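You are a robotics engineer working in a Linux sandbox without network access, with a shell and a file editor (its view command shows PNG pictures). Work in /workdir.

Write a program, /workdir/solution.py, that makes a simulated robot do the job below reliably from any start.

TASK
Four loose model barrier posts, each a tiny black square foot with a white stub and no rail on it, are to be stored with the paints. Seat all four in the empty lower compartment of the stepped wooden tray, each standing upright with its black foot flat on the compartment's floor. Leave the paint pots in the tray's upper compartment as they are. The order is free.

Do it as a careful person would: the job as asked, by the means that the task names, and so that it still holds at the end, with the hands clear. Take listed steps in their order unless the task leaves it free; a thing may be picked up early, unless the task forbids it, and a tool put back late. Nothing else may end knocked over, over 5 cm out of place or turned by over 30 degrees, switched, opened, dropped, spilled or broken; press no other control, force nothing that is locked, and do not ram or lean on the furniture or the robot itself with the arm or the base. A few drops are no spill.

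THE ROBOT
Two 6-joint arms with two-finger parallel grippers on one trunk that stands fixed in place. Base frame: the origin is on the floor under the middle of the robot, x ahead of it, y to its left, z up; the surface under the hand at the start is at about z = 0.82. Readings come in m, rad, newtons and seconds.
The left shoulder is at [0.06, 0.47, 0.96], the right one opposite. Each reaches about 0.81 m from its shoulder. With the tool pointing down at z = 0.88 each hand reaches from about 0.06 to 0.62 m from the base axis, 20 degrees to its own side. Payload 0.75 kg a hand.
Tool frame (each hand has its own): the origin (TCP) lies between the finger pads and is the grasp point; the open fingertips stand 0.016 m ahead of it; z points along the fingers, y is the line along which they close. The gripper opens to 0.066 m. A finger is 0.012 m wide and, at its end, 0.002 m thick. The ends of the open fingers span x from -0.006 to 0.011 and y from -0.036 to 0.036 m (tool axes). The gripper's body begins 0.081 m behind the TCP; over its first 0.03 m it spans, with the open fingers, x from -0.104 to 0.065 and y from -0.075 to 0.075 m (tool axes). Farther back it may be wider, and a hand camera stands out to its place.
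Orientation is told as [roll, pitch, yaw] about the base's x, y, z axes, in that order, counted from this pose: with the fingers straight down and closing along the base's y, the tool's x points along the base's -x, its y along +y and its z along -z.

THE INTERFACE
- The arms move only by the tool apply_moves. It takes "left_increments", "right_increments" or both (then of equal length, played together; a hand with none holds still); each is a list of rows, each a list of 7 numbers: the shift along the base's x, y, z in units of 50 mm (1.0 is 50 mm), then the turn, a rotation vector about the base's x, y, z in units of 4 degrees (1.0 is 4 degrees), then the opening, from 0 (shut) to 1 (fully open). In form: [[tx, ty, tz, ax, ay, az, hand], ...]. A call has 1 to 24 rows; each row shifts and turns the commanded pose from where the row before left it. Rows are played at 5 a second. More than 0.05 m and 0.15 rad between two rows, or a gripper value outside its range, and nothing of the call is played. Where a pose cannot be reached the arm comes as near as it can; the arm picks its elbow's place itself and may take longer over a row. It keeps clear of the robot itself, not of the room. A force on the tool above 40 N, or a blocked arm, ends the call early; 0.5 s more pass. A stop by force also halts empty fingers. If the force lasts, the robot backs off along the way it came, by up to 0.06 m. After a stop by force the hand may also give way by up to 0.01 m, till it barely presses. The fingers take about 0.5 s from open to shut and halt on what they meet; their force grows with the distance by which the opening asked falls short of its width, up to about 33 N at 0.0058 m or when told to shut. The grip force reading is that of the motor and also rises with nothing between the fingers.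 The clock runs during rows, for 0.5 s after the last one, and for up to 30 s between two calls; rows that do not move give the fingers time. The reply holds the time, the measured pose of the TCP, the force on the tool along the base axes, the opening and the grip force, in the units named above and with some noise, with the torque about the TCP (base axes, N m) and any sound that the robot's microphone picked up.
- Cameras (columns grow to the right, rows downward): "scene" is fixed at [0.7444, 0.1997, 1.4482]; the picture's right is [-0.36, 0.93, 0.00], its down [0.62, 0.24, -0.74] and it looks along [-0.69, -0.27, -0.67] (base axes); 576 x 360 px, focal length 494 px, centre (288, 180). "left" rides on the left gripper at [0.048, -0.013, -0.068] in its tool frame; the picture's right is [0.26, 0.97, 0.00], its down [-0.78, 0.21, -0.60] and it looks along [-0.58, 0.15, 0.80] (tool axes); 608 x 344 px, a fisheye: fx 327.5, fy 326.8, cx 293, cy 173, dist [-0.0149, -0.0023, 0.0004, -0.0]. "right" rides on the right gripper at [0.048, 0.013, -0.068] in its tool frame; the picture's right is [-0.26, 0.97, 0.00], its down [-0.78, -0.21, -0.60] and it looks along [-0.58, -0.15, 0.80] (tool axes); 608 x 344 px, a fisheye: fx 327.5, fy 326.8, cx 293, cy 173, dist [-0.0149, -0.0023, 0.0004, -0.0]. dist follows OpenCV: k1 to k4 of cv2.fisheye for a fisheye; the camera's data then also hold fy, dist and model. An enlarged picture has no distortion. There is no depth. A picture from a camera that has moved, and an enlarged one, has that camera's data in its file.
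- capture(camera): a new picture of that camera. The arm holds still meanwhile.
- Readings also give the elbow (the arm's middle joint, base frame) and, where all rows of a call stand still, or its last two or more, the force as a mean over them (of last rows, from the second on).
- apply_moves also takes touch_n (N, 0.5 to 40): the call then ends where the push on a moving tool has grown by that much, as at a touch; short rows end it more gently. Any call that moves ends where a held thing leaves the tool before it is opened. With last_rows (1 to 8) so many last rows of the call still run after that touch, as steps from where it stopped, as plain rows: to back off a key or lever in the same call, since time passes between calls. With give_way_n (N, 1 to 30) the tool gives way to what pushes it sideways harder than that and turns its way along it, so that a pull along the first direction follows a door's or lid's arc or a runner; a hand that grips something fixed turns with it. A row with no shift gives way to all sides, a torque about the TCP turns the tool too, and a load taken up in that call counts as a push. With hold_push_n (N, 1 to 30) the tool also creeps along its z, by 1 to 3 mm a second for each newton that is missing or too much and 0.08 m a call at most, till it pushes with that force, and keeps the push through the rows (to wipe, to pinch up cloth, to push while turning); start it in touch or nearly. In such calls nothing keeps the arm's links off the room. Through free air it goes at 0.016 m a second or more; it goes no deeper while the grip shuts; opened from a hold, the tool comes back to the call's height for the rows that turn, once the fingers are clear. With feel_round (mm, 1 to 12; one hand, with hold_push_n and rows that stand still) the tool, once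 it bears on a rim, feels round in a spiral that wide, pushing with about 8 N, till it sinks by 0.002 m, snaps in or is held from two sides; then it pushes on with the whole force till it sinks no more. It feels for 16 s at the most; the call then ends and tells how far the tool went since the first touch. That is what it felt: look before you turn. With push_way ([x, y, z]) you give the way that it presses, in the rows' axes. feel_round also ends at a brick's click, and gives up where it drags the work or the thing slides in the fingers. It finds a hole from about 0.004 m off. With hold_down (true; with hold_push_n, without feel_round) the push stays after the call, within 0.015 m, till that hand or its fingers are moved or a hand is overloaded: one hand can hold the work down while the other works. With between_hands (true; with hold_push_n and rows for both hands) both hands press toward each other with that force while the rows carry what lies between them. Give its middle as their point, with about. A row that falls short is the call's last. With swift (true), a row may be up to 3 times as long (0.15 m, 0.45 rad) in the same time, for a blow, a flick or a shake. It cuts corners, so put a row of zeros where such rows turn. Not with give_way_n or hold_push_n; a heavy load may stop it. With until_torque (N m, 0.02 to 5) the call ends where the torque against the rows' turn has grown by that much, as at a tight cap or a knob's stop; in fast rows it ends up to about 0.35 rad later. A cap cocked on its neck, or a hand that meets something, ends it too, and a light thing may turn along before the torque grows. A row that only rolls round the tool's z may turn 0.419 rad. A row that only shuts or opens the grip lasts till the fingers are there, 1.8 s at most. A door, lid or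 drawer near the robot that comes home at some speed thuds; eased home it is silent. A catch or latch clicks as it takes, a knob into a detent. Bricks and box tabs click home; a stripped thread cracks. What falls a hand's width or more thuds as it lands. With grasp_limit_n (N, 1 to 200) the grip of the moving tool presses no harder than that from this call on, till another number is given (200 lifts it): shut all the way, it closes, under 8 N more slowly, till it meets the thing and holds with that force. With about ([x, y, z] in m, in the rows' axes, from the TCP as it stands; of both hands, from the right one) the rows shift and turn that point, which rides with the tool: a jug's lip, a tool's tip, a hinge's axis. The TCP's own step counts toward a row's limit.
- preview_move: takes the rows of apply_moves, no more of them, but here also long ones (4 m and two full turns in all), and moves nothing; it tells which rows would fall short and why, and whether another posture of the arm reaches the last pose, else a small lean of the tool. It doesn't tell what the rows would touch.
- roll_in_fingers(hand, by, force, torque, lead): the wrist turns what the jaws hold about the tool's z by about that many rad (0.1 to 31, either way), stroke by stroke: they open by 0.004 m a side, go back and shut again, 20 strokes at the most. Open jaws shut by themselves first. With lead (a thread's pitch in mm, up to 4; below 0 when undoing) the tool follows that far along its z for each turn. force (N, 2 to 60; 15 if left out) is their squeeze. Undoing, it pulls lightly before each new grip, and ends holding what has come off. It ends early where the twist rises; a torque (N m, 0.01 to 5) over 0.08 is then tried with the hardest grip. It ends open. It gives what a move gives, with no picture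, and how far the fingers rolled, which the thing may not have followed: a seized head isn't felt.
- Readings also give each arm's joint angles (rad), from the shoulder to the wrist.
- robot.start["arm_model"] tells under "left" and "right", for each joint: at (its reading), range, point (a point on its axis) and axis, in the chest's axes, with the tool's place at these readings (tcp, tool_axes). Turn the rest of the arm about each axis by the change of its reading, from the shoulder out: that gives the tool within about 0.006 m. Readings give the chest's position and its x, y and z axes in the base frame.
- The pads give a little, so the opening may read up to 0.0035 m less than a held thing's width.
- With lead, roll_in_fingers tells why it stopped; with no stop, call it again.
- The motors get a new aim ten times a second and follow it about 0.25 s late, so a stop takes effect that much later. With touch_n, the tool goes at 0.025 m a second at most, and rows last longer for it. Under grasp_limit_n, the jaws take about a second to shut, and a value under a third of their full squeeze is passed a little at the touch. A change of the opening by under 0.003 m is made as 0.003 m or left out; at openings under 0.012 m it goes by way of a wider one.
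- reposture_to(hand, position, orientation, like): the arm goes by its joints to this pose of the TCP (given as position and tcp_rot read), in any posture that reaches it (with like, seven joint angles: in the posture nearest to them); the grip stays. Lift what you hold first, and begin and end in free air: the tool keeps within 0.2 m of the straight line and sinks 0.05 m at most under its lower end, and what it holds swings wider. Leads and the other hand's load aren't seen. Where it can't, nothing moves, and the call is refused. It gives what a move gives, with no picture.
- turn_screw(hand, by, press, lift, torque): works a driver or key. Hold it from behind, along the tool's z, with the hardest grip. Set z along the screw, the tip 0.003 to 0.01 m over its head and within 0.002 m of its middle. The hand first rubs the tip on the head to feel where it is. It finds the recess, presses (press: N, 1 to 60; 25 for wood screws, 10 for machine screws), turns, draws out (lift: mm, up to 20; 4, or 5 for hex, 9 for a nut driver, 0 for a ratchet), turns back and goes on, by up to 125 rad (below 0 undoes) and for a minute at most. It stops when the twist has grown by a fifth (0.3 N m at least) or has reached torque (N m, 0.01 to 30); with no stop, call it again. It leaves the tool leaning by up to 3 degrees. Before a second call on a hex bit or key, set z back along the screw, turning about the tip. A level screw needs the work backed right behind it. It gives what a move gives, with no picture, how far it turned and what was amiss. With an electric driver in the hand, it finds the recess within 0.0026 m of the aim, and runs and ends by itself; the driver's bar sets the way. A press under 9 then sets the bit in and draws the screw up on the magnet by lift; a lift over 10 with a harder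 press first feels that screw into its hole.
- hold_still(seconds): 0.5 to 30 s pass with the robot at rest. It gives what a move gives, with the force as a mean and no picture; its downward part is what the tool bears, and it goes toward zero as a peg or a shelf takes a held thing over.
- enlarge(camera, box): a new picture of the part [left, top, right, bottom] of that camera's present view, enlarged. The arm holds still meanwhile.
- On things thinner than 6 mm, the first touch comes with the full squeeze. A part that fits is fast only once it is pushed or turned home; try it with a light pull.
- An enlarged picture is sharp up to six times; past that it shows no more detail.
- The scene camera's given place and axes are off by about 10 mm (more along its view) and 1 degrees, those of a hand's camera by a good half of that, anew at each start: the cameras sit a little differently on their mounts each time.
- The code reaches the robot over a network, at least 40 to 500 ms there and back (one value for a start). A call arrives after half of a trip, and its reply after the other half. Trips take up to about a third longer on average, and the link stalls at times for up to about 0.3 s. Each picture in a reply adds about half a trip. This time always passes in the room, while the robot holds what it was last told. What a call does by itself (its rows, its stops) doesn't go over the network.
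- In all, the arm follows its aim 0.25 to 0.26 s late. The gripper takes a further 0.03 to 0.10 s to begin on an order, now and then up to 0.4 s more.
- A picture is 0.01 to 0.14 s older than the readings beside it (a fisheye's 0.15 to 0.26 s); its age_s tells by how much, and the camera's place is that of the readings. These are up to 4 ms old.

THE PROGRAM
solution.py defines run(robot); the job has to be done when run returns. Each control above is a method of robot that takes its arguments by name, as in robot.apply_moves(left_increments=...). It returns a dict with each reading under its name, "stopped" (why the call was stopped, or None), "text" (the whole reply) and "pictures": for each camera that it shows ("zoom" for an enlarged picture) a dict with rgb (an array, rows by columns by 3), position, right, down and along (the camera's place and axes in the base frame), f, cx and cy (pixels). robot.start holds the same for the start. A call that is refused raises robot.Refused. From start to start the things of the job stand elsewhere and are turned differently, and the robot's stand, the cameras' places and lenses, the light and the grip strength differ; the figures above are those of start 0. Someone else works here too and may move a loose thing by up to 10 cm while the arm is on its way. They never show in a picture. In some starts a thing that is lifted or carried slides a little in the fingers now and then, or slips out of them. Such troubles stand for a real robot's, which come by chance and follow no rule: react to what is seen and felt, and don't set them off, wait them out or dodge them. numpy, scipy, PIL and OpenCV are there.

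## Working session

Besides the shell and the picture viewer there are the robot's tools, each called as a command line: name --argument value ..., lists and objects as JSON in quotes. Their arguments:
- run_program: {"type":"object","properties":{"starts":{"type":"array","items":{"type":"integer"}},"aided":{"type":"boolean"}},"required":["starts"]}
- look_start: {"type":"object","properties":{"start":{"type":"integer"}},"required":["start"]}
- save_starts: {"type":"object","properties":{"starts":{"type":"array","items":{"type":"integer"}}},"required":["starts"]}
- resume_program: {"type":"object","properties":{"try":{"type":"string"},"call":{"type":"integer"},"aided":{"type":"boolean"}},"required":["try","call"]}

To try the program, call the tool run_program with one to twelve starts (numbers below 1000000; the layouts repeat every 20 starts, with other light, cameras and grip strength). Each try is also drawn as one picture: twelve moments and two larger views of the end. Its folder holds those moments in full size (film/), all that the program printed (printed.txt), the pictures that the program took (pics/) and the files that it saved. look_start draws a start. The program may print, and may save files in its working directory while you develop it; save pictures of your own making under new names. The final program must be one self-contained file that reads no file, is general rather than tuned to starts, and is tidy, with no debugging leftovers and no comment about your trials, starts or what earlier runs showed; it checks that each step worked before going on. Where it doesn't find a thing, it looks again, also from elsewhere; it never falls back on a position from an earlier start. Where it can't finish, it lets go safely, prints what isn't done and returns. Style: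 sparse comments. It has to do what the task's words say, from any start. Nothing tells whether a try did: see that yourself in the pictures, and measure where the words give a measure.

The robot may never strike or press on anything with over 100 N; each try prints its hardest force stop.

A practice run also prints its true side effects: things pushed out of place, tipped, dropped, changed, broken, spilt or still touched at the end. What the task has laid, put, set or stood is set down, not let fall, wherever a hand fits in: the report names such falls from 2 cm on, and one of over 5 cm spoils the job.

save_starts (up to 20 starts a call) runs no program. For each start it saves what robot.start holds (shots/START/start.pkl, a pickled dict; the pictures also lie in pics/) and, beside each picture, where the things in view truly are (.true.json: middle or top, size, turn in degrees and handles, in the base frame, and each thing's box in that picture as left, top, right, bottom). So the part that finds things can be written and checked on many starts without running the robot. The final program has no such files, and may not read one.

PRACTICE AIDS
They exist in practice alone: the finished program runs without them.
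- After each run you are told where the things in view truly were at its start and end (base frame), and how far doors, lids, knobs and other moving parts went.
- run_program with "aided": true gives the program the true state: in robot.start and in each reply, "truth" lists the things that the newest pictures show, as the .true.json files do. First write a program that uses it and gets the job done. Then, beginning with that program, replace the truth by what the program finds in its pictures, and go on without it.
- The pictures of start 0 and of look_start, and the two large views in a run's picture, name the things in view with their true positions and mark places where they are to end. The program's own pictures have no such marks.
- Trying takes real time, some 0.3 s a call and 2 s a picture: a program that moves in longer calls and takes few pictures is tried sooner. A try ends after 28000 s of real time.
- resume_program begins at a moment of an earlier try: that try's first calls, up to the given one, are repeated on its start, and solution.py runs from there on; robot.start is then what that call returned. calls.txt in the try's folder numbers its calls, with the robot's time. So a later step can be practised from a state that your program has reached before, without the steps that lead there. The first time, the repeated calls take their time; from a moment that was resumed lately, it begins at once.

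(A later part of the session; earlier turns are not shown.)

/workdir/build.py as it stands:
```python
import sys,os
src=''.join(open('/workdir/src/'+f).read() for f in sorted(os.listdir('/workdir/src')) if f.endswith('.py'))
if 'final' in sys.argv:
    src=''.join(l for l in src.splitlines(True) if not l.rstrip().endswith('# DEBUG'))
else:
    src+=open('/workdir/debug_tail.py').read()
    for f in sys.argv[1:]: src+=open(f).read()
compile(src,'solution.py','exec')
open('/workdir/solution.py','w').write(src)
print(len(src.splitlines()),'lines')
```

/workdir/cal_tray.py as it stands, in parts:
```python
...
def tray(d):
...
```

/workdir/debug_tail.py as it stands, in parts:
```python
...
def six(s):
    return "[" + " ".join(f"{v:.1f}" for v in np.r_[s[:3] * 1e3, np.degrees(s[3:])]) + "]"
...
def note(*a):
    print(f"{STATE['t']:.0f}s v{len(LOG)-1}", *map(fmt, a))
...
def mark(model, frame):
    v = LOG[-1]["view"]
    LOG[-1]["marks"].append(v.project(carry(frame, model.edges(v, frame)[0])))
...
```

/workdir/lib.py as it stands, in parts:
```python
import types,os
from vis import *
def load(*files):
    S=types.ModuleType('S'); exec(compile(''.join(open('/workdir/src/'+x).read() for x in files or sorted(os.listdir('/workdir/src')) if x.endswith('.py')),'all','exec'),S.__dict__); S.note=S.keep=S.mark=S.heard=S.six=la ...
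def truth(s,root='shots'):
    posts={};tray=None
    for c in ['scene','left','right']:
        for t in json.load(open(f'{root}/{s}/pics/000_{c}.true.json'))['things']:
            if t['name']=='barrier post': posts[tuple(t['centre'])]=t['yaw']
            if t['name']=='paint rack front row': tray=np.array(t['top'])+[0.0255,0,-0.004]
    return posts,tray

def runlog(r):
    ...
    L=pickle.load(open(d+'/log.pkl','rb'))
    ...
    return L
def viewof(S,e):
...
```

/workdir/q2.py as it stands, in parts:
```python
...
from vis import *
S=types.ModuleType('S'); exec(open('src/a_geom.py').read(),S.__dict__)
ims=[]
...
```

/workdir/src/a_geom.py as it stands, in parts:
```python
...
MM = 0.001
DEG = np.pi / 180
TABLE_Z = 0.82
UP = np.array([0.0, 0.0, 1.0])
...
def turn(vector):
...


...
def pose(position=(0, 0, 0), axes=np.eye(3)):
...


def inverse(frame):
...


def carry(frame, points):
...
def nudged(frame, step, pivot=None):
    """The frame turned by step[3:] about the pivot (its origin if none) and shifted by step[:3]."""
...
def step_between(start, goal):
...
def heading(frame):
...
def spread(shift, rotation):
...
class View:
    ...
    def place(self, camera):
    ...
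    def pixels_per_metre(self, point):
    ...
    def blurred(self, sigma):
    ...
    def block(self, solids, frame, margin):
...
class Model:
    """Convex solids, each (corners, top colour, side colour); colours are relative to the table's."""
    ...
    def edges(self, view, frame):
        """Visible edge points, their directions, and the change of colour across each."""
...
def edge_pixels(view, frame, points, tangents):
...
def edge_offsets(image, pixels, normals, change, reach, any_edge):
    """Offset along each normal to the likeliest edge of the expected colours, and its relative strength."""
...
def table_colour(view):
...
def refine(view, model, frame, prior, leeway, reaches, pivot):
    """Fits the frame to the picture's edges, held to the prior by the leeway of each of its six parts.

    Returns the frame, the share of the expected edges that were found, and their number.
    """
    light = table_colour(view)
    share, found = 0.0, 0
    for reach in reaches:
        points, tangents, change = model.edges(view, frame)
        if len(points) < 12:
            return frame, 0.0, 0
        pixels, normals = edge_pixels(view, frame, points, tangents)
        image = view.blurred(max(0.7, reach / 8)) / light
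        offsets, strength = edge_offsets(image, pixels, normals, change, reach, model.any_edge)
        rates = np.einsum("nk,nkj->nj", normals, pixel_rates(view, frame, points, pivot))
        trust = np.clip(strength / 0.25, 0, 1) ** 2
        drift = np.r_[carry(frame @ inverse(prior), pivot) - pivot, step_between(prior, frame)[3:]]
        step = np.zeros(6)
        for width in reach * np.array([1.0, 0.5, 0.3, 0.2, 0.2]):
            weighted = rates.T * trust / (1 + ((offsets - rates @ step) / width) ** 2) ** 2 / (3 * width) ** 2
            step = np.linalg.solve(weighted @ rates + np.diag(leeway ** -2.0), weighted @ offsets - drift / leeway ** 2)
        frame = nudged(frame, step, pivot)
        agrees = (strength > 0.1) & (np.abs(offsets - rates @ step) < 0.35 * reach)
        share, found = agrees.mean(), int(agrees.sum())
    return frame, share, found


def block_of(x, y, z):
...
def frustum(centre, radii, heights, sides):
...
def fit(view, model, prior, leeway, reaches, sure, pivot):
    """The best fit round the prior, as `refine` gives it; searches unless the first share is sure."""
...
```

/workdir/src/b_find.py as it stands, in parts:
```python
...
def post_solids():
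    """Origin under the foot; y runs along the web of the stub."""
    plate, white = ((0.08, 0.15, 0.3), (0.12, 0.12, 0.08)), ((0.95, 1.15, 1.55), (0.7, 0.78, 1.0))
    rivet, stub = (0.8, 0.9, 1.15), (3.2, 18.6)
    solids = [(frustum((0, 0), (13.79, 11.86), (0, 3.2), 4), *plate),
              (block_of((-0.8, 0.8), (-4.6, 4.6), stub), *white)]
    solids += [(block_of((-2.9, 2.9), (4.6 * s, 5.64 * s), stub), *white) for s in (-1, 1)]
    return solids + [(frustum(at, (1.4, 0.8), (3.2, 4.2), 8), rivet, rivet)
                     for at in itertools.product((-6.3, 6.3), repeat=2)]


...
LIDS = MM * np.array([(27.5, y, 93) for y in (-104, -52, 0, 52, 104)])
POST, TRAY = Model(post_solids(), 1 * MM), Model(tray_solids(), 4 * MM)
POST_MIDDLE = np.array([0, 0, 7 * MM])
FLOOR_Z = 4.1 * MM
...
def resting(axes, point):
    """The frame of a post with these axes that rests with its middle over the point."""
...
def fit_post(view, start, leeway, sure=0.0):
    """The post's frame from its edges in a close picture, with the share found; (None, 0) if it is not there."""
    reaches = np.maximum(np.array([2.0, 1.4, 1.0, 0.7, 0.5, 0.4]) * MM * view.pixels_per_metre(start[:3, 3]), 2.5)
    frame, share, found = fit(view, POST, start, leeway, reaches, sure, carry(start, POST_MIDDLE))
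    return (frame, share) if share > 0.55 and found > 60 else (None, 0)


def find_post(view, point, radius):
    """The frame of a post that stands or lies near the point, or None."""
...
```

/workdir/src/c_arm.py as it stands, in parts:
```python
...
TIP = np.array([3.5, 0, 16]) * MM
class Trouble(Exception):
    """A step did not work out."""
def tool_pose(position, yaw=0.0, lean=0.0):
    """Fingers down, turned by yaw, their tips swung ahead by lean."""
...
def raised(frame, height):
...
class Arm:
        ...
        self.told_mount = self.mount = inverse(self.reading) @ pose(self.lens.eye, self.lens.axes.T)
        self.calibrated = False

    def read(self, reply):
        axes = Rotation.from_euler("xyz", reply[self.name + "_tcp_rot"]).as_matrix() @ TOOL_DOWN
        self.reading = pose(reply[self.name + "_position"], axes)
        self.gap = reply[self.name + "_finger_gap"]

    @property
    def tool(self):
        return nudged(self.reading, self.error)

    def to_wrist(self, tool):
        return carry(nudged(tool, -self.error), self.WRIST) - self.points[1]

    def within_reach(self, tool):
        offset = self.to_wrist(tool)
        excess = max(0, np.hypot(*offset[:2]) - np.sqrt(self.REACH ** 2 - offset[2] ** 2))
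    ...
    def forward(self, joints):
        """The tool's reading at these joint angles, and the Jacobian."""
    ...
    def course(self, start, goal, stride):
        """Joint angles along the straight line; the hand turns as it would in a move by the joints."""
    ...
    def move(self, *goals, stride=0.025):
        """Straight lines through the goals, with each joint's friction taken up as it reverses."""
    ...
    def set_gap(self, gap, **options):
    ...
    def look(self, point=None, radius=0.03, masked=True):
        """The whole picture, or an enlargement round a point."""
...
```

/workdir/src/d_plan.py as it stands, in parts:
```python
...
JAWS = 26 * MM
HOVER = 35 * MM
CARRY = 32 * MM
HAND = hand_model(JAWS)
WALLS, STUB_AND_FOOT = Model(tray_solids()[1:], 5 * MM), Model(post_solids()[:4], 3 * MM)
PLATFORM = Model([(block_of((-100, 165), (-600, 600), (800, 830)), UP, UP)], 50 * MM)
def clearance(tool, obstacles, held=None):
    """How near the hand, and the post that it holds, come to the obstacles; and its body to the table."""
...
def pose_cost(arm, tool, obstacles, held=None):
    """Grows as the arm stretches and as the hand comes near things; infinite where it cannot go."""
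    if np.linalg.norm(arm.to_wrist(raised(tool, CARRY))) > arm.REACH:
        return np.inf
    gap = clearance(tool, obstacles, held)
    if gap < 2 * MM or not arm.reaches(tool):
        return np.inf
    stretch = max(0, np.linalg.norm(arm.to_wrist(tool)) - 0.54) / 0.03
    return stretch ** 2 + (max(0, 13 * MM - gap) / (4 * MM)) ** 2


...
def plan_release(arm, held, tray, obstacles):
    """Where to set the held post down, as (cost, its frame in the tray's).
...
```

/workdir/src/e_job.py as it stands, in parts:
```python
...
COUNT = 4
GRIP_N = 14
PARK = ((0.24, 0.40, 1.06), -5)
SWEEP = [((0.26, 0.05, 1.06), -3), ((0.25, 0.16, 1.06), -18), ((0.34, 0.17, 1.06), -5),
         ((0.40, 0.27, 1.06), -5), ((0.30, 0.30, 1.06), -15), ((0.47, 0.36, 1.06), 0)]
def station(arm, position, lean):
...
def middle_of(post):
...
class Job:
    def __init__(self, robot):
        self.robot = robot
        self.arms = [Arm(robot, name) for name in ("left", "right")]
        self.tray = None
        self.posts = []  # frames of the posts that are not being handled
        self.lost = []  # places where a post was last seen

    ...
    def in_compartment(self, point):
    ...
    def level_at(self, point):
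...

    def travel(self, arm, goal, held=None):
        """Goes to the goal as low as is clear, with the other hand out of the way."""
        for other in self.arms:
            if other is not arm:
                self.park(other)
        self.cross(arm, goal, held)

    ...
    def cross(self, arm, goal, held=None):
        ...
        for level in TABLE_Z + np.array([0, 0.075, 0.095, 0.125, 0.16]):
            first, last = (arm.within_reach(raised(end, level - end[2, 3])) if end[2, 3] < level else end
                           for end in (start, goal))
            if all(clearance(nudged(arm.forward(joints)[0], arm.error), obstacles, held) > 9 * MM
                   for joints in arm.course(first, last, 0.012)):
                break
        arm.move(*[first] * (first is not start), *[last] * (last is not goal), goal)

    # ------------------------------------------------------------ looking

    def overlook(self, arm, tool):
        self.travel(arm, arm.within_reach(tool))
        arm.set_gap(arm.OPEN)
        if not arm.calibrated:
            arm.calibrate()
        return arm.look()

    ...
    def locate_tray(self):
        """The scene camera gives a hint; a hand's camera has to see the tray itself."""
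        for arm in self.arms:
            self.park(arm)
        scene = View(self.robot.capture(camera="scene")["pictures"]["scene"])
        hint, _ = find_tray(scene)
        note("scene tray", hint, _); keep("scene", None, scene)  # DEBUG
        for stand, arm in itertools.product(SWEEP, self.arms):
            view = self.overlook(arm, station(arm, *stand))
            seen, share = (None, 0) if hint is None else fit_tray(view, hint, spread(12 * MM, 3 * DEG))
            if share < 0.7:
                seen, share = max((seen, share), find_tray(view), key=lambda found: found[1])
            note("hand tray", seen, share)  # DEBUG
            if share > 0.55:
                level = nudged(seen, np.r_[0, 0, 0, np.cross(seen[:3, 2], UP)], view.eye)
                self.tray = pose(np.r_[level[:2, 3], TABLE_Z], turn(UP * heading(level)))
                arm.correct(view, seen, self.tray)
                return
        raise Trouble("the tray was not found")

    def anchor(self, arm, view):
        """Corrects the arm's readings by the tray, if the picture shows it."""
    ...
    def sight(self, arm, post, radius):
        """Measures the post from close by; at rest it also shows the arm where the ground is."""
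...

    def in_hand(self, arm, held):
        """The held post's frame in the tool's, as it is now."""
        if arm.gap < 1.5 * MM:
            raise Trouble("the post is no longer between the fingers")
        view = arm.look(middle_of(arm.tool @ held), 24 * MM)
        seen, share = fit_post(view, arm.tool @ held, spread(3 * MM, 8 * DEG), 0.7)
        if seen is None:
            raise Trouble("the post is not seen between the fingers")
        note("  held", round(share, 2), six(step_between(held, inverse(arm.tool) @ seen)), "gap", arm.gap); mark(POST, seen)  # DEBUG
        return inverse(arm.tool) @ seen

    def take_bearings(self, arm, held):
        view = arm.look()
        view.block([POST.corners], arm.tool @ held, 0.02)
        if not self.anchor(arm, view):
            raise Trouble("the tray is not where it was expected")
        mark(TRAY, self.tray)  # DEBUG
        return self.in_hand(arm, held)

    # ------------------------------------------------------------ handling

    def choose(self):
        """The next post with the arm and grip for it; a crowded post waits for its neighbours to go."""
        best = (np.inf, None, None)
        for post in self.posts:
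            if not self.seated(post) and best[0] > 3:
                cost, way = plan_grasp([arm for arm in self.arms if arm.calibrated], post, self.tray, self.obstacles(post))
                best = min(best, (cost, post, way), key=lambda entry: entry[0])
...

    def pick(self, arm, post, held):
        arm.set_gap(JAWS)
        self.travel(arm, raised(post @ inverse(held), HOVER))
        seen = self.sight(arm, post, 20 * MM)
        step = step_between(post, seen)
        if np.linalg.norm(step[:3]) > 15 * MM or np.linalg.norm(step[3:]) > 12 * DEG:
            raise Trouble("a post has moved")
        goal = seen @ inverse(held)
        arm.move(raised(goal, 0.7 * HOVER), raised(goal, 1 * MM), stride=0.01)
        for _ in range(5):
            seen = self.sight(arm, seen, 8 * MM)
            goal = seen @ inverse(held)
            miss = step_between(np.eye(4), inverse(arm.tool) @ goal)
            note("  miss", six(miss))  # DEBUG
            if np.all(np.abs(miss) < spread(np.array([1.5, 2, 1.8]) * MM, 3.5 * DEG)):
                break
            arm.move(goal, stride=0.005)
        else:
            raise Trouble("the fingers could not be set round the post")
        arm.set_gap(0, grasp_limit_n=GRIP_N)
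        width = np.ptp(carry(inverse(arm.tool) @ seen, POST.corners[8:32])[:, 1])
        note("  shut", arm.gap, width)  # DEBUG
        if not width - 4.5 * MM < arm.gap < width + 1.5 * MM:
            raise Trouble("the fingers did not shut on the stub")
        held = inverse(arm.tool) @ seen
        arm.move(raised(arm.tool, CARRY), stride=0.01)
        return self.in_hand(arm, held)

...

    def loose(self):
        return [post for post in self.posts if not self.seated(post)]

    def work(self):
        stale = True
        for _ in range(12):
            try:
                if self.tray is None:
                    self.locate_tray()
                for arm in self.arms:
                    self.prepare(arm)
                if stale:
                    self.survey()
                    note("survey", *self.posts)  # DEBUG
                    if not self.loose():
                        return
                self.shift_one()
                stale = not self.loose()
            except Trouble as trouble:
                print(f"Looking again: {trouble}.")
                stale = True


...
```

View /workdir/pics/q8.png

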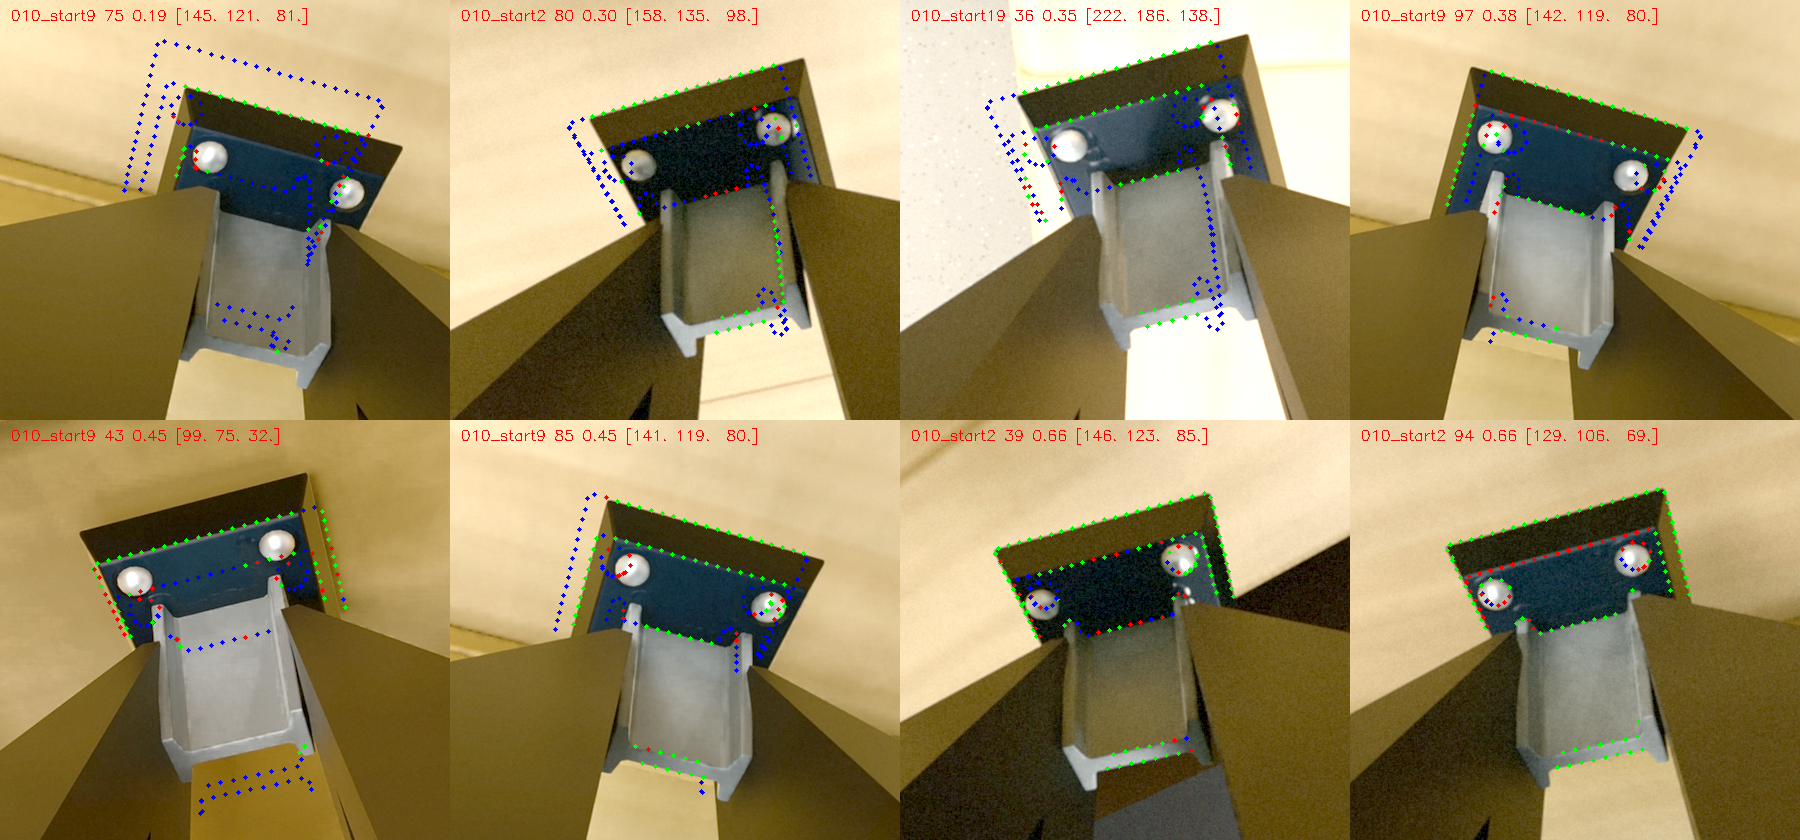

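```bash
cd /workdir && python3 - <<'EOF'
g=open('src/a_geom.py').read()
g=g.replace("share, found = agrees.mean(), int(agrees.sum())","share, found = np.average(agrees, weights=np.linalg.norm(change, axis=1)), int(agrees.sum())")
open('src/a_geom.py','w').write(g)
EOF
cat > q7.py <<'EOF'
from lib import *
import time
S=load(); globals().update({k:v for k,v in S.__dict__.items() if not k.startswith('__')})
cases=pickle.load(open('/tmp/held.pkl','rb'))
def nominal(lean):
    ax=tool_pose((0,0,0),0,lean*DEG)[:3,:3]; tip=np.array([0,0,13*MM])+3*MM*ax[:,2]
    return inverse(pose(tip-ax@TIP,ax))
sol=post_solids()
top=eval(sys.argv[1])
M=Model([(c,top if 1<=i<=3 else t,s) for i,(c,t,s) in enumerate(sol)],1*MM,1.0)
for r,lean,es,ks in cases:
    out=[]
    for e,k in zip(es,ks):
        v=viewof(S,e); v.place(inverse(e['tool'])@pose(v.eye,v.axes.T)); p=nominal(lean)
        reaches=np.array([3,2.0,1.4,1.0,0.7,0.5,0.4])*MM*v.pixels_per_metre(p[:3,3])
        lee=spread(np.array([4,.7,4])*MM,np.array([1,12,1])*DEG); t0=time.time()
        f,share,n=fit(v,M,p,lee,reaches,0.75,carry(p,(0,0,.012)))
        d=step_between(p,f); out.append(f"{k}:{share:.2f}{'*' if time.time()-t0>.5 else ''}({d[0]*1e3:.1f},{d[1]*1e3:.1f},{d[2]*1e3:.1f},{np.degrees(d[4]):.0f})")
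    print(r[4:],*out)
EOF
(python3 q7.py "(0.75,0.9,1.25)" > /tmp/a.txt & python3 q7.py "(0.95,1.15,1.55)" > /tmp/b.txt; wait); cat /tmp/a.txt; echo; grep -o ':0\.[0-9]*' /tmp/b.txt | sort | head -8 | xargs
```

```text
start2 29:0.72*(0.9,0.2,-1.5,-1) 31:0.68*(0.9,0.2,-1.5,-1) 33:0.73*(0.9,0.2,-1.4,-1) 35:0.73*(0.9,0.2,-1.5,-1)
start2 39:0.70*(-0.8,0.0,-2.0,-1) 41:0.78(-0.8,0.0,-2.2,-2) 43:0.76(-0.8,0.0,-2.0,-1) 45:0.82(-0.7,-0.0,-2.0,-1)
start2 57:0.69*(-1.1,-0.0,-0.3,-0)
start2 69:0.66*(-0.1,-0.1,-2.8,-0)
start2 80:0.72*(1.2,-0.1,-4.3,-0)
start2 92:0.69*(-1.8,0.0,-0.9,-2) 94:0.73*(-1.8,0.0,-0.8,-2) 96:0.55*(-1.8,-0.0,-0.9,-2) 98:0.69*(-1.8,0.1,-1.1,-2)
start2 119:0.64*(-0.9,-0.2,-1.4,-1)
start2 130:0.73*(-0.1,0.0,-0.5,-2) 132:0.71*(-0.1,0.0,-0.7,-2) 134:0.61*(-0.0,-0.0,-0.7,-2) 136:0.71*(-0.1,-0.0,-0.6,-2)
start9 12:0.80(1.4,0.1,-0.3,-1)
start9 30:0.75*(-0.8,-0.0,-1.9,-2)
start9 39:0.77(0.2,0.0,-1.1,-2) 41:0.67*(0.3,-0.0,-0.9,-1) 43:0.65*(0.3,0.0,-1.0,-1) 45:0.65*(0.2,-0.0,-0.8,-1) 47:0.70*(0.3,-0.0,-0.9,-1) 49:0.71*(0.2,-0.0,-0.8,-1)
start9 53:0.78(-1.7,0.1,0.1,-1)
start9 65:0.83(1.2,0.1,-0.1,-1)
start9 75:0.77*(-2.0,0.1,-1.9,-2)
start9 85:0.78(0.0,0.1,-0.3,-1)
start9 97:0.81(1.6,0.2,-0.7,-0)
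start9 110:0.81(-1.1,0.1,-1.9,-1)
start9 120:0.78(0.7,0.1,-0.2,-1)
start9 130:0.82(0.3,0.2,-2.4,-1)
start19 15:0.77(0.5,-0.1,-0.7,-1) 17:0.76(0.5,-0.1,-0.7,-1) 19:0.67*(0.5,-0.1,-0.8,-1) 21:0.77(0.5,-0.1,-0.8,-1)
start19 26:0.65*(-0.4,-0.1,-0.7,0)
start19 36:0.80(-1.0,0.0,3.0,-2) 38:0.76(-0.8,0.0,2.8,-2) 40:0.69*(-0.7,0.0,2.4,-2) 42:0.73*(-0.7,0.0,2.4,-2) 44:0.74*(-0.7,0.0,2.5,-2)
start19 49:0.71*(-0.1,-0.1,-1.5,-1) 51:0.74*(-0.1,-0.1,-1.4,-1) 53:0.67*(-0.1,-0.1,-1.4,-1) 55:0.76(-0.1,-0.1,-1.5,-1) 57:0.70*(-0.2,0.0,-1.4,-1)
start19 62:0.74*(2.8,0.1,0.6,1) 64:0.68*(2.9,0.1,0.2,-1) 66:0.76*(2.8,0.1,0.6,-0) 68:0.74*(2.9,0.1,0.2,-1)

:0.57 :0.61 :0.62 :0.65 :0.65 :0.66 :0.67 :0.67
```

```bash
cd /workdir && cat > q9.py <<'EOF'
from lib import *
import time
S=load(); globals().update({k:v for k,v in S.__dict__.items() if not k.startswith('__')})
def build(p):
    plate, white = ((0.08, 0.15, 0.3), (0.12, 0.12, 0.08)), ((0.95, 1.15, 1.55), (0.7, 0.78, 1.0))
    rivet, stub = (0.8, 0.9, 1.15), (p['h'], p['top'])
    solids = [(frustum((0, 0), (13.79, p['ft']*2**.5), (0, p['h']), 4), *plate),
              (block_of((-p['web'], p['web']), (-p['fi'], p['fi']), stub), *white)]
    solids += [(block_of((-p['fw'], p['fw']), (p['fi'] * s, p['fo'] * s), stub), *white) for s in (-1, 1)]
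    solids+= [(frustum(at, (p['r0'], p['r1'],p['r2']), (p['h'], p['h']+p['rh']*.6,p['h']+p['rh']), 8), rivet, rivet)
                     for at in itertools.product((-p['rp'], p['rp']), repeat=2)]
    return Model(solids,1*MM,1.0)
P=dict(h=3.2,top=18.6,ft=8.39,web=.8,fi=4.6,fo=5.64,fw=2.9,r0=1.4,r1=1.15,r2=.6,rh=1.1,rp=6.3)
M=build(P); data=[]
for r in ('010_start2','010_start9','010_start19'):
    L=runlog(r)
    c=[e for e in L if e['tag']=='zoom' and e['marks'] and e['gap']>.02]
    for e in c[::max(1,len(c)//6)][:6]:
        v=viewof(S,e); f=find_post(v,np.r_[e['point'][:2],e['point'][2]-.007],0.015)
        if f is not None: data.append([v,f,v.blurred(.8)/table_colour(v)])
print(len(data))
def score(M,refit=False):
    s=[]
    for d in data:
        v,f,im=d; ppm=v.pixels_per_metre(f[:3,3])
        if refit: d[1]=f=refine(v,M,f,f,spread(3*MM,3*DEG),np.array([.6,.45,.4])*MM*ppm,f[:3,3])[0]
        pts,tan,ch=M.edges(v,f); px,nn=edge_pixels(v,f,pts,tan)
        off,st=edge_offsets(im,px,nn,ch,.6*MM*ppm,1.0); off=off/ppm/MM
        s.append(np.average((st>.1)*np.exp(-(off/.15)**2),weights=np.linalg.norm(ch,axis=1)))
    return np.mean(s)
for it,st in enumerate((.15,.1,.06,.04)):
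    best=score(build(P),True)
    for k in P:
        for sg in (1,-1):
            moved=False
            while True:
                Q=dict(P); Q[k]+=sg*st; s=score(build(Q))
                if s>best+1e-4: best,P,moved=s,Q,True
                else: break
            if moved: break
    print(round(best,3),{k:round(v,2) for k,v in P.items()},flush=True)
EOF
time python3 q9.py
```

```text
18
0.721 {'h': 3.35, 'top': 18.6, 'ft': 8.39, 'web': 0.8, 'fi': 4.6, 'fo': 5.64, 'fw': 2.9, 'r0': 1.4, 'r1': 1.45, 'r2': 0.15, 'rh': 1.1, 'rp': 6.15}
0.739 {'h': 3.35, 'top': 18.6, 'ft': 8.39, 'web': 0.8, 'fi': 4.6, 'fo': 5.64, 'fw': 2.9, 'r0': 1.5, 'r1': 1.25, 'r2': 0.15, 'rh': 1.3, 'rp': 6.15}
0.74 {'h': 3.35, 'top': 18.6, 'ft': 8.39, 'web': 0.8, 'fi': 4.6, 'fo': 5.64, 'fw': 2.9, 'r0': 1.5, 'r1': 1.25, 'r2': 0.09, 'rh': 1.24, 'rp': 6.15}
0.744 {'h': 3.35, 'top': 18.6, 'ft': 8.39, 'web': 0.8, 'fi': 4.6, 'fo': 5.68, 'fw': 2.86, 'r0': 1.5, 'r1': 1.25, 'r2': 0.09, 'rh': 1.28, 'rp': 6.15}
real	0m33.480s
user	0m32.817s
sys	0m0.782s
```

```bash
cd /workdir && python3 - <<'EOF'
p=open('src/b_find.py').read()
p=p.replace('rivet, stub = (0.8, 0.9, 1.15), (3.2, 18.6)','rivet, stub = (0.8, 0.9, 1.15), (3.35, 18.6)').replace('(13.79, 11.86), (0, 3.2), 4)','(13.79, 11.86), (0, 3.35), 4)')
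p=p.replace('''frustum(at, (1.4, 0.8), (3.2, 4.2), 8), rivet, rivet)
                     for at in itertools.product((-6.3, 6.3), repeat=2)]''','''frustum(at, (1.5, 1.25, 0.1), (3.35, 4.1, 4.6), 8), rivet, rivet)
                     for at in itertools.product((-6.15, 6.15), repeat=2)]''')
p=p.replace('Model(post_solids(), 1 * MM)','Model(post_solids(), 1 * MM, any_edge=1.0)')
p=p.replace('np.array([2.0, 1.4, 1.0, 0.7, 0.5, 0.4])','np.array([3.0, 2.0, 1.4, 1.0, 0.7, 0.5, 0.4])')
open('src/b_find.py','w').write(p)

p=open('src/d_plan.py').read()
p=p.replace('''HOVER = 35 * MM
CARRY = 32 * MM
''','''CARRY = 32 * MM
BACKED_OFF = pose((8 * MM, 0, -38 * MM))  # in the tool's frame; the camera keeps the post in view
''')
p=p.replace('''    if np.linalg.norm(arm.to_wrist(raised(tool, CARRY))) > arm.REACH:
        return np.inf
    gap = clearance(tool, obstacles, held)
''','''    if max(np.linalg.norm(arm.to_wrist(near)) for near in (raised(tool, CARRY), tool @ BACKED_OFF)) > arm.REACH:
        return np.inf
    gap = min(clearance(tool, obstacles, held), clearance(tool @ BACKED_OFF, obstacles) - 4 * MM)
''')
open('src/d_plan.py','w').write(p)

p=open('src/e_job.py').read()
a=p.index('    def travel(self'); b=p.index('    # ------------------------------------------------------------ looking')
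p=p[:a]+'''    def fly(self, arm, goal):
        """Takes the empty hand to the goal above everything on the table."""
        over = [arm.within_reach(raised(end, FLIGHT_Z - end[2, 3])) for end in (arm.tool, goal) if end[2, 3] < FLIGHT_Z]
        arm.move(*over, goal, stride=0.035)

    def park(self, arm):
        goal = station(arm, *PARK)
        if np.linalg.norm(arm.tool[:3, 3] - goal[:3, 3]) > 0.04:
            self.fly(arm, goal)

    def travel(self, arm, goal):
        self.park(self.arms[arm is self.arms[0]])
        self.fly(arm, goal)

    def convey(self, arm, goal, held):
        """Carries the post to the goal as low as is clear, straight or round the tray's corner."""
        start, obstacles, across = arm.tool, self.obstacles(), self.tray[:3, 0]
        shift = across * (across @ (goal - start)[:3, 3])
        routes = [(start, goal), (start, pose(shift) @ start, goal), (start, pose(-shift) @ goal, goal)]
        for lift, route in itertools.product((0, 0.01, 0.035, 0.085), routes):
            stops = [arm.within_reach(raised(stop, lift)) for stop in route]
            if all(clearance(nudged(arm.forward(joints)[0], arm.error), obstacles, held) > 10 * MM
                   for leg in zip(stops, stops[1:]) for joints in arm.course(*leg, 0.01)):
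                break
        note("  convey", lift, len(route))  # DEBUG
        arm.move(*(stops + [goal] if lift else route[1:]), stride=0.02)

'''+p[b:]
p=p.replace('GRIP_N = 14\n','GRIP_N = 14\nFLIGHT_Z = TABLE_Z + 0.14\n')
p=p.replace('''                level = nudged(seen, np.r_[0, 0, 0, np.cross(seen[:3, 2], UP)], view.eye)
                self.tray = pose(np.r_[level[:2, 3], TABLE_Z], turn(UP * heading(level)))
''','''                agreed = hint is not None and abs(heading(hint) - heading(seen)) < 8 * DEG
                axes = turn(UP * heading(hint if agreed else seen))
                centre = view.eye + axes @ seen[:3, :3].T @ (seen[:3, 3] - view.eye)
                self.tray, self.tray_in_doubt = pose(np.r_[centre[:2], TABLE_Z], axes), False
''')
p=p.replace('''        self.tray = None
''','''        self.tray, self.tray_in_doubt = None, True
''')
p=p.replace('''                if self.tray is None:
                    self.locate_tray()''','''                if self.tray_in_doubt:
                    self.locate_tray()''')
a=p.index('    def in_hand(self'); b=p.index('    # ------------------------------------------------------------ handling')
p=p[:a]+'''    def in_hand(self, arm, held):
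        """The held post's frame in the tool's, as it is now: it can only slide and pitch between the pads."""
        if not arm.holds():
            raise Trouble("the post is no longer between the fingers")
        view = arm.look(middle_of(arm.tool @ held), 26 * MM)
        view.place(arm.mount)
        seen, share = fit_post(view, held, spread(np.array([4, 0.7, 4]) * MM, np.array([1, 12, 1]) * DEG), 0.72)
        if seen is None:
            raise Trouble("the post is not seen between the fingers")
        note("  held", round(share, 2), six(step_between(held, seen)), "gap", arm.gap); mark(POST, seen)  # DEBUG
        return seen

    def take_bearings(self, arm, held):
        """Corrects the readings by what shows of the tray past the held post."""
        view = arm.look()
        view.block([POST.corners], arm.tool @ held, 0.02)
        found = self.anchor(arm, view)
        mark(TRAY, self.tray)  # DEBUG
        return found

'''+p[b:]
a=p.index('    def pick(self'); b=p.index('    def loose(self')
p=p[:a]+'''    def reach_for(self, arm, post, held):
        """Sets the open fingers round the stub."""
        arm.set_gap(JAWS)
        self.travel(arm, post @ inverse(held) @ BACKED_OFF)
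        seen = self.sight(arm, post, 20 * MM)
        step = step_between(post, seen)
        if np.linalg.norm(step[:3]) > 18 * MM or np.linalg.norm(step[3:]) > 12 * DEG:
            raise Trouble("a post has moved")
        goal = seen @ inverse(held)
        arm.move(goal @ pose(0.65 * BACKED_OFF[:3, 3]), raised(goal, 1.5 * MM), stride=0.01)
        for _ in range(6):
            seen = self.sight(arm, seen, 8 * MM)
            goal = seen @ inverse(held)
            miss = step_between(np.eye(4), inverse(arm.tool) @ goal)
            note("  miss", six(miss))  # DEBUG
            if np.all(np.abs(miss) < spread(np.array([1.6, 2.2, 1.8]) * MM, 3.5 * DEG)):
                return seen
            arm.move(goal, stride=0.005)
        raise Trouble("the fingers could not be set round the post")

    def take(self, arm, held):
        arm.set_gap(0, grasp_limit_n=GRIP_N)
        width = np.ptp(carry(held, STUB)[:, 1])
        note("  shut", arm.gap, width)  # DEBUG
        if not width - 4 * MM < arm.gap < width + 1.5 * MM:
            raise Trouble("the fingers did not shut on the stub")
        arm.move(raised(arm.tool, CARRY), stride=0.01)
        return self.in_hand(arm, held)

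    def target(self, arm, held):
        cost, spot = plan_release(arm, held, self.tray, self.obstacles())
        if spot is None:
            raise Trouble("there is no place to set the post down")
        note("target", spot, round(cost, 1))  # DEBUG
        return self.tray @ spot

    def touch_down(self, arm, goal):
        """Lowers the hand past the goal until the ground holds it up."""
        goal, shortfall = raised(goal, -2.5 * MM), 0
        for _ in range(7):
            arm.move(goal, stride=0.004)
            shortfall += arm.tool[2, 3] - goal[2, 3]
            note("  down", six(step_between(goal, arm.tool)), arm.force)  # DEBUG
            if shortfall > 3.5 * MM:
                break
            goal = raised(arm.tool, -3 * MM)

    def bring(self, arm, held):
        """Sets the held post on its place; returns the frame that it has there."""
        short = pose(self.tray[:3, :3] @ (-12 * MM, 0, CARRY - FLOOR_Z))
        spot = self.target(arm, held)
        self.convey(arm, short @ spot @ inverse(held), held)
        if not self.take_bearings(arm, held) and self.in_compartment(spot[:3, 3]):
            self.tray_in_doubt = True
            raise Trouble("the tray is not where it was expected")
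        for _ in range(3):
            before, held = held, self.in_hand(arm, held)
            if np.any(np.abs(step_between(before, held)) > spread(3 * MM, 4 * DEG)):
                spot = self.target(arm, held)
                self.convey(arm, raised(spot @ inverse(held), CARRY - FLOOR_Z), held)
            goal = spot @ inverse(held)
            arm.move(raised(goal, max(20 * MM, arm.tool[2, 3] - goal[2, 3] - 5 * MM)), raised(goal, 9 * MM), stride=0.01)
            self.take_bearings(arm, held)
            held = self.in_hand(arm, held)
            note("  miss", six(step_between(arm.tool @ held, spot)))  # DEBUG
            self.touch_down(arm, spot @ inverse(held))
            self.take_bearings(arm, held)
            miss = step_between(arm.tool @ self.in_hand(arm, held), spot)
            note("  miss", six(miss))  # DEBUG
            if np.all(np.abs(miss) < spread(np.array([8, 7, 5]) * MM, np.array([7, 7, 15]) * DEG)):
                return resting(turn(UP * heading(spot)), np.r_[middle_of(spot)[:2], self.level_at(spot[:3, 3])])
            arm.move(raised(arm.tool, CARRY - FLOOR_Z), stride=0.01)
        raise Trouble("the post could not be set down level")

    def let_go(self, arm):
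        arm.set_gap(JAWS)
        arm.move(arm.within_reach(arm.tool @ BACKED_OFF), stride=0.01)

    def put_back(self, arm, post, held):
        """Sets a post that cannot be seated down where it was taken."""
        try:
            goal = post @ inverse(held)
            if np.linalg.norm((goal - arm.tool)[:2, 3]) > 15 * MM:
                self.convey(arm, raised(goal, CARRY), held)
            self.touch_down(arm, raised(goal, 8 * MM))
        except Trouble as trouble:
            print(f"While putting a post back: {trouble}.")

    def shift_one(self):
        post, arm, held = self.choose()
        self.posts = [other for other in self.posts if other is not post]
        try:
            post = self.reach_for(arm, post, held)
            spot = self.bring(arm, self.take(arm, held))
            self.let_go(arm)
            self.posts.append(self.sight(arm, spot, 12 * MM))
        except Trouble:
            if arm.holds():
                self.put_back(arm, post, held)
            self.lost.append(carry(arm.tool, TIP))
            self.let_go(arm)
            raise

'''+p[b:]
p=p.replace('range(12):','range(16):')
open('src/e_job.py','w').write(p)

p=open('src/c_arm.py').read()
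p=p.replace('''    @property
    def tool''','''        self.force = reply[self.name + "_wrist_force"]  # DEBUG

    def holds(self):
        return self.opening == 0 and self.gap > 1.5 * MM

    @property
    def tool''').replace('''_finger_gap"]

        self.force''','''_finger_gap"]
        self.force''')
open('src/c_arm.py','w').write(p)
p=open('src/b_find.py').read()
p=p.replace('POST_MIDDLE = np','STUB = block_of((-2.9, 2.9), (-5.64, 5.64), (3.35, 18.6))\nPOST_MIDDLE = np')
open('src/b_find.py','w').write(p)
EOF
python3 build.py
```

```text
1126 lines
```

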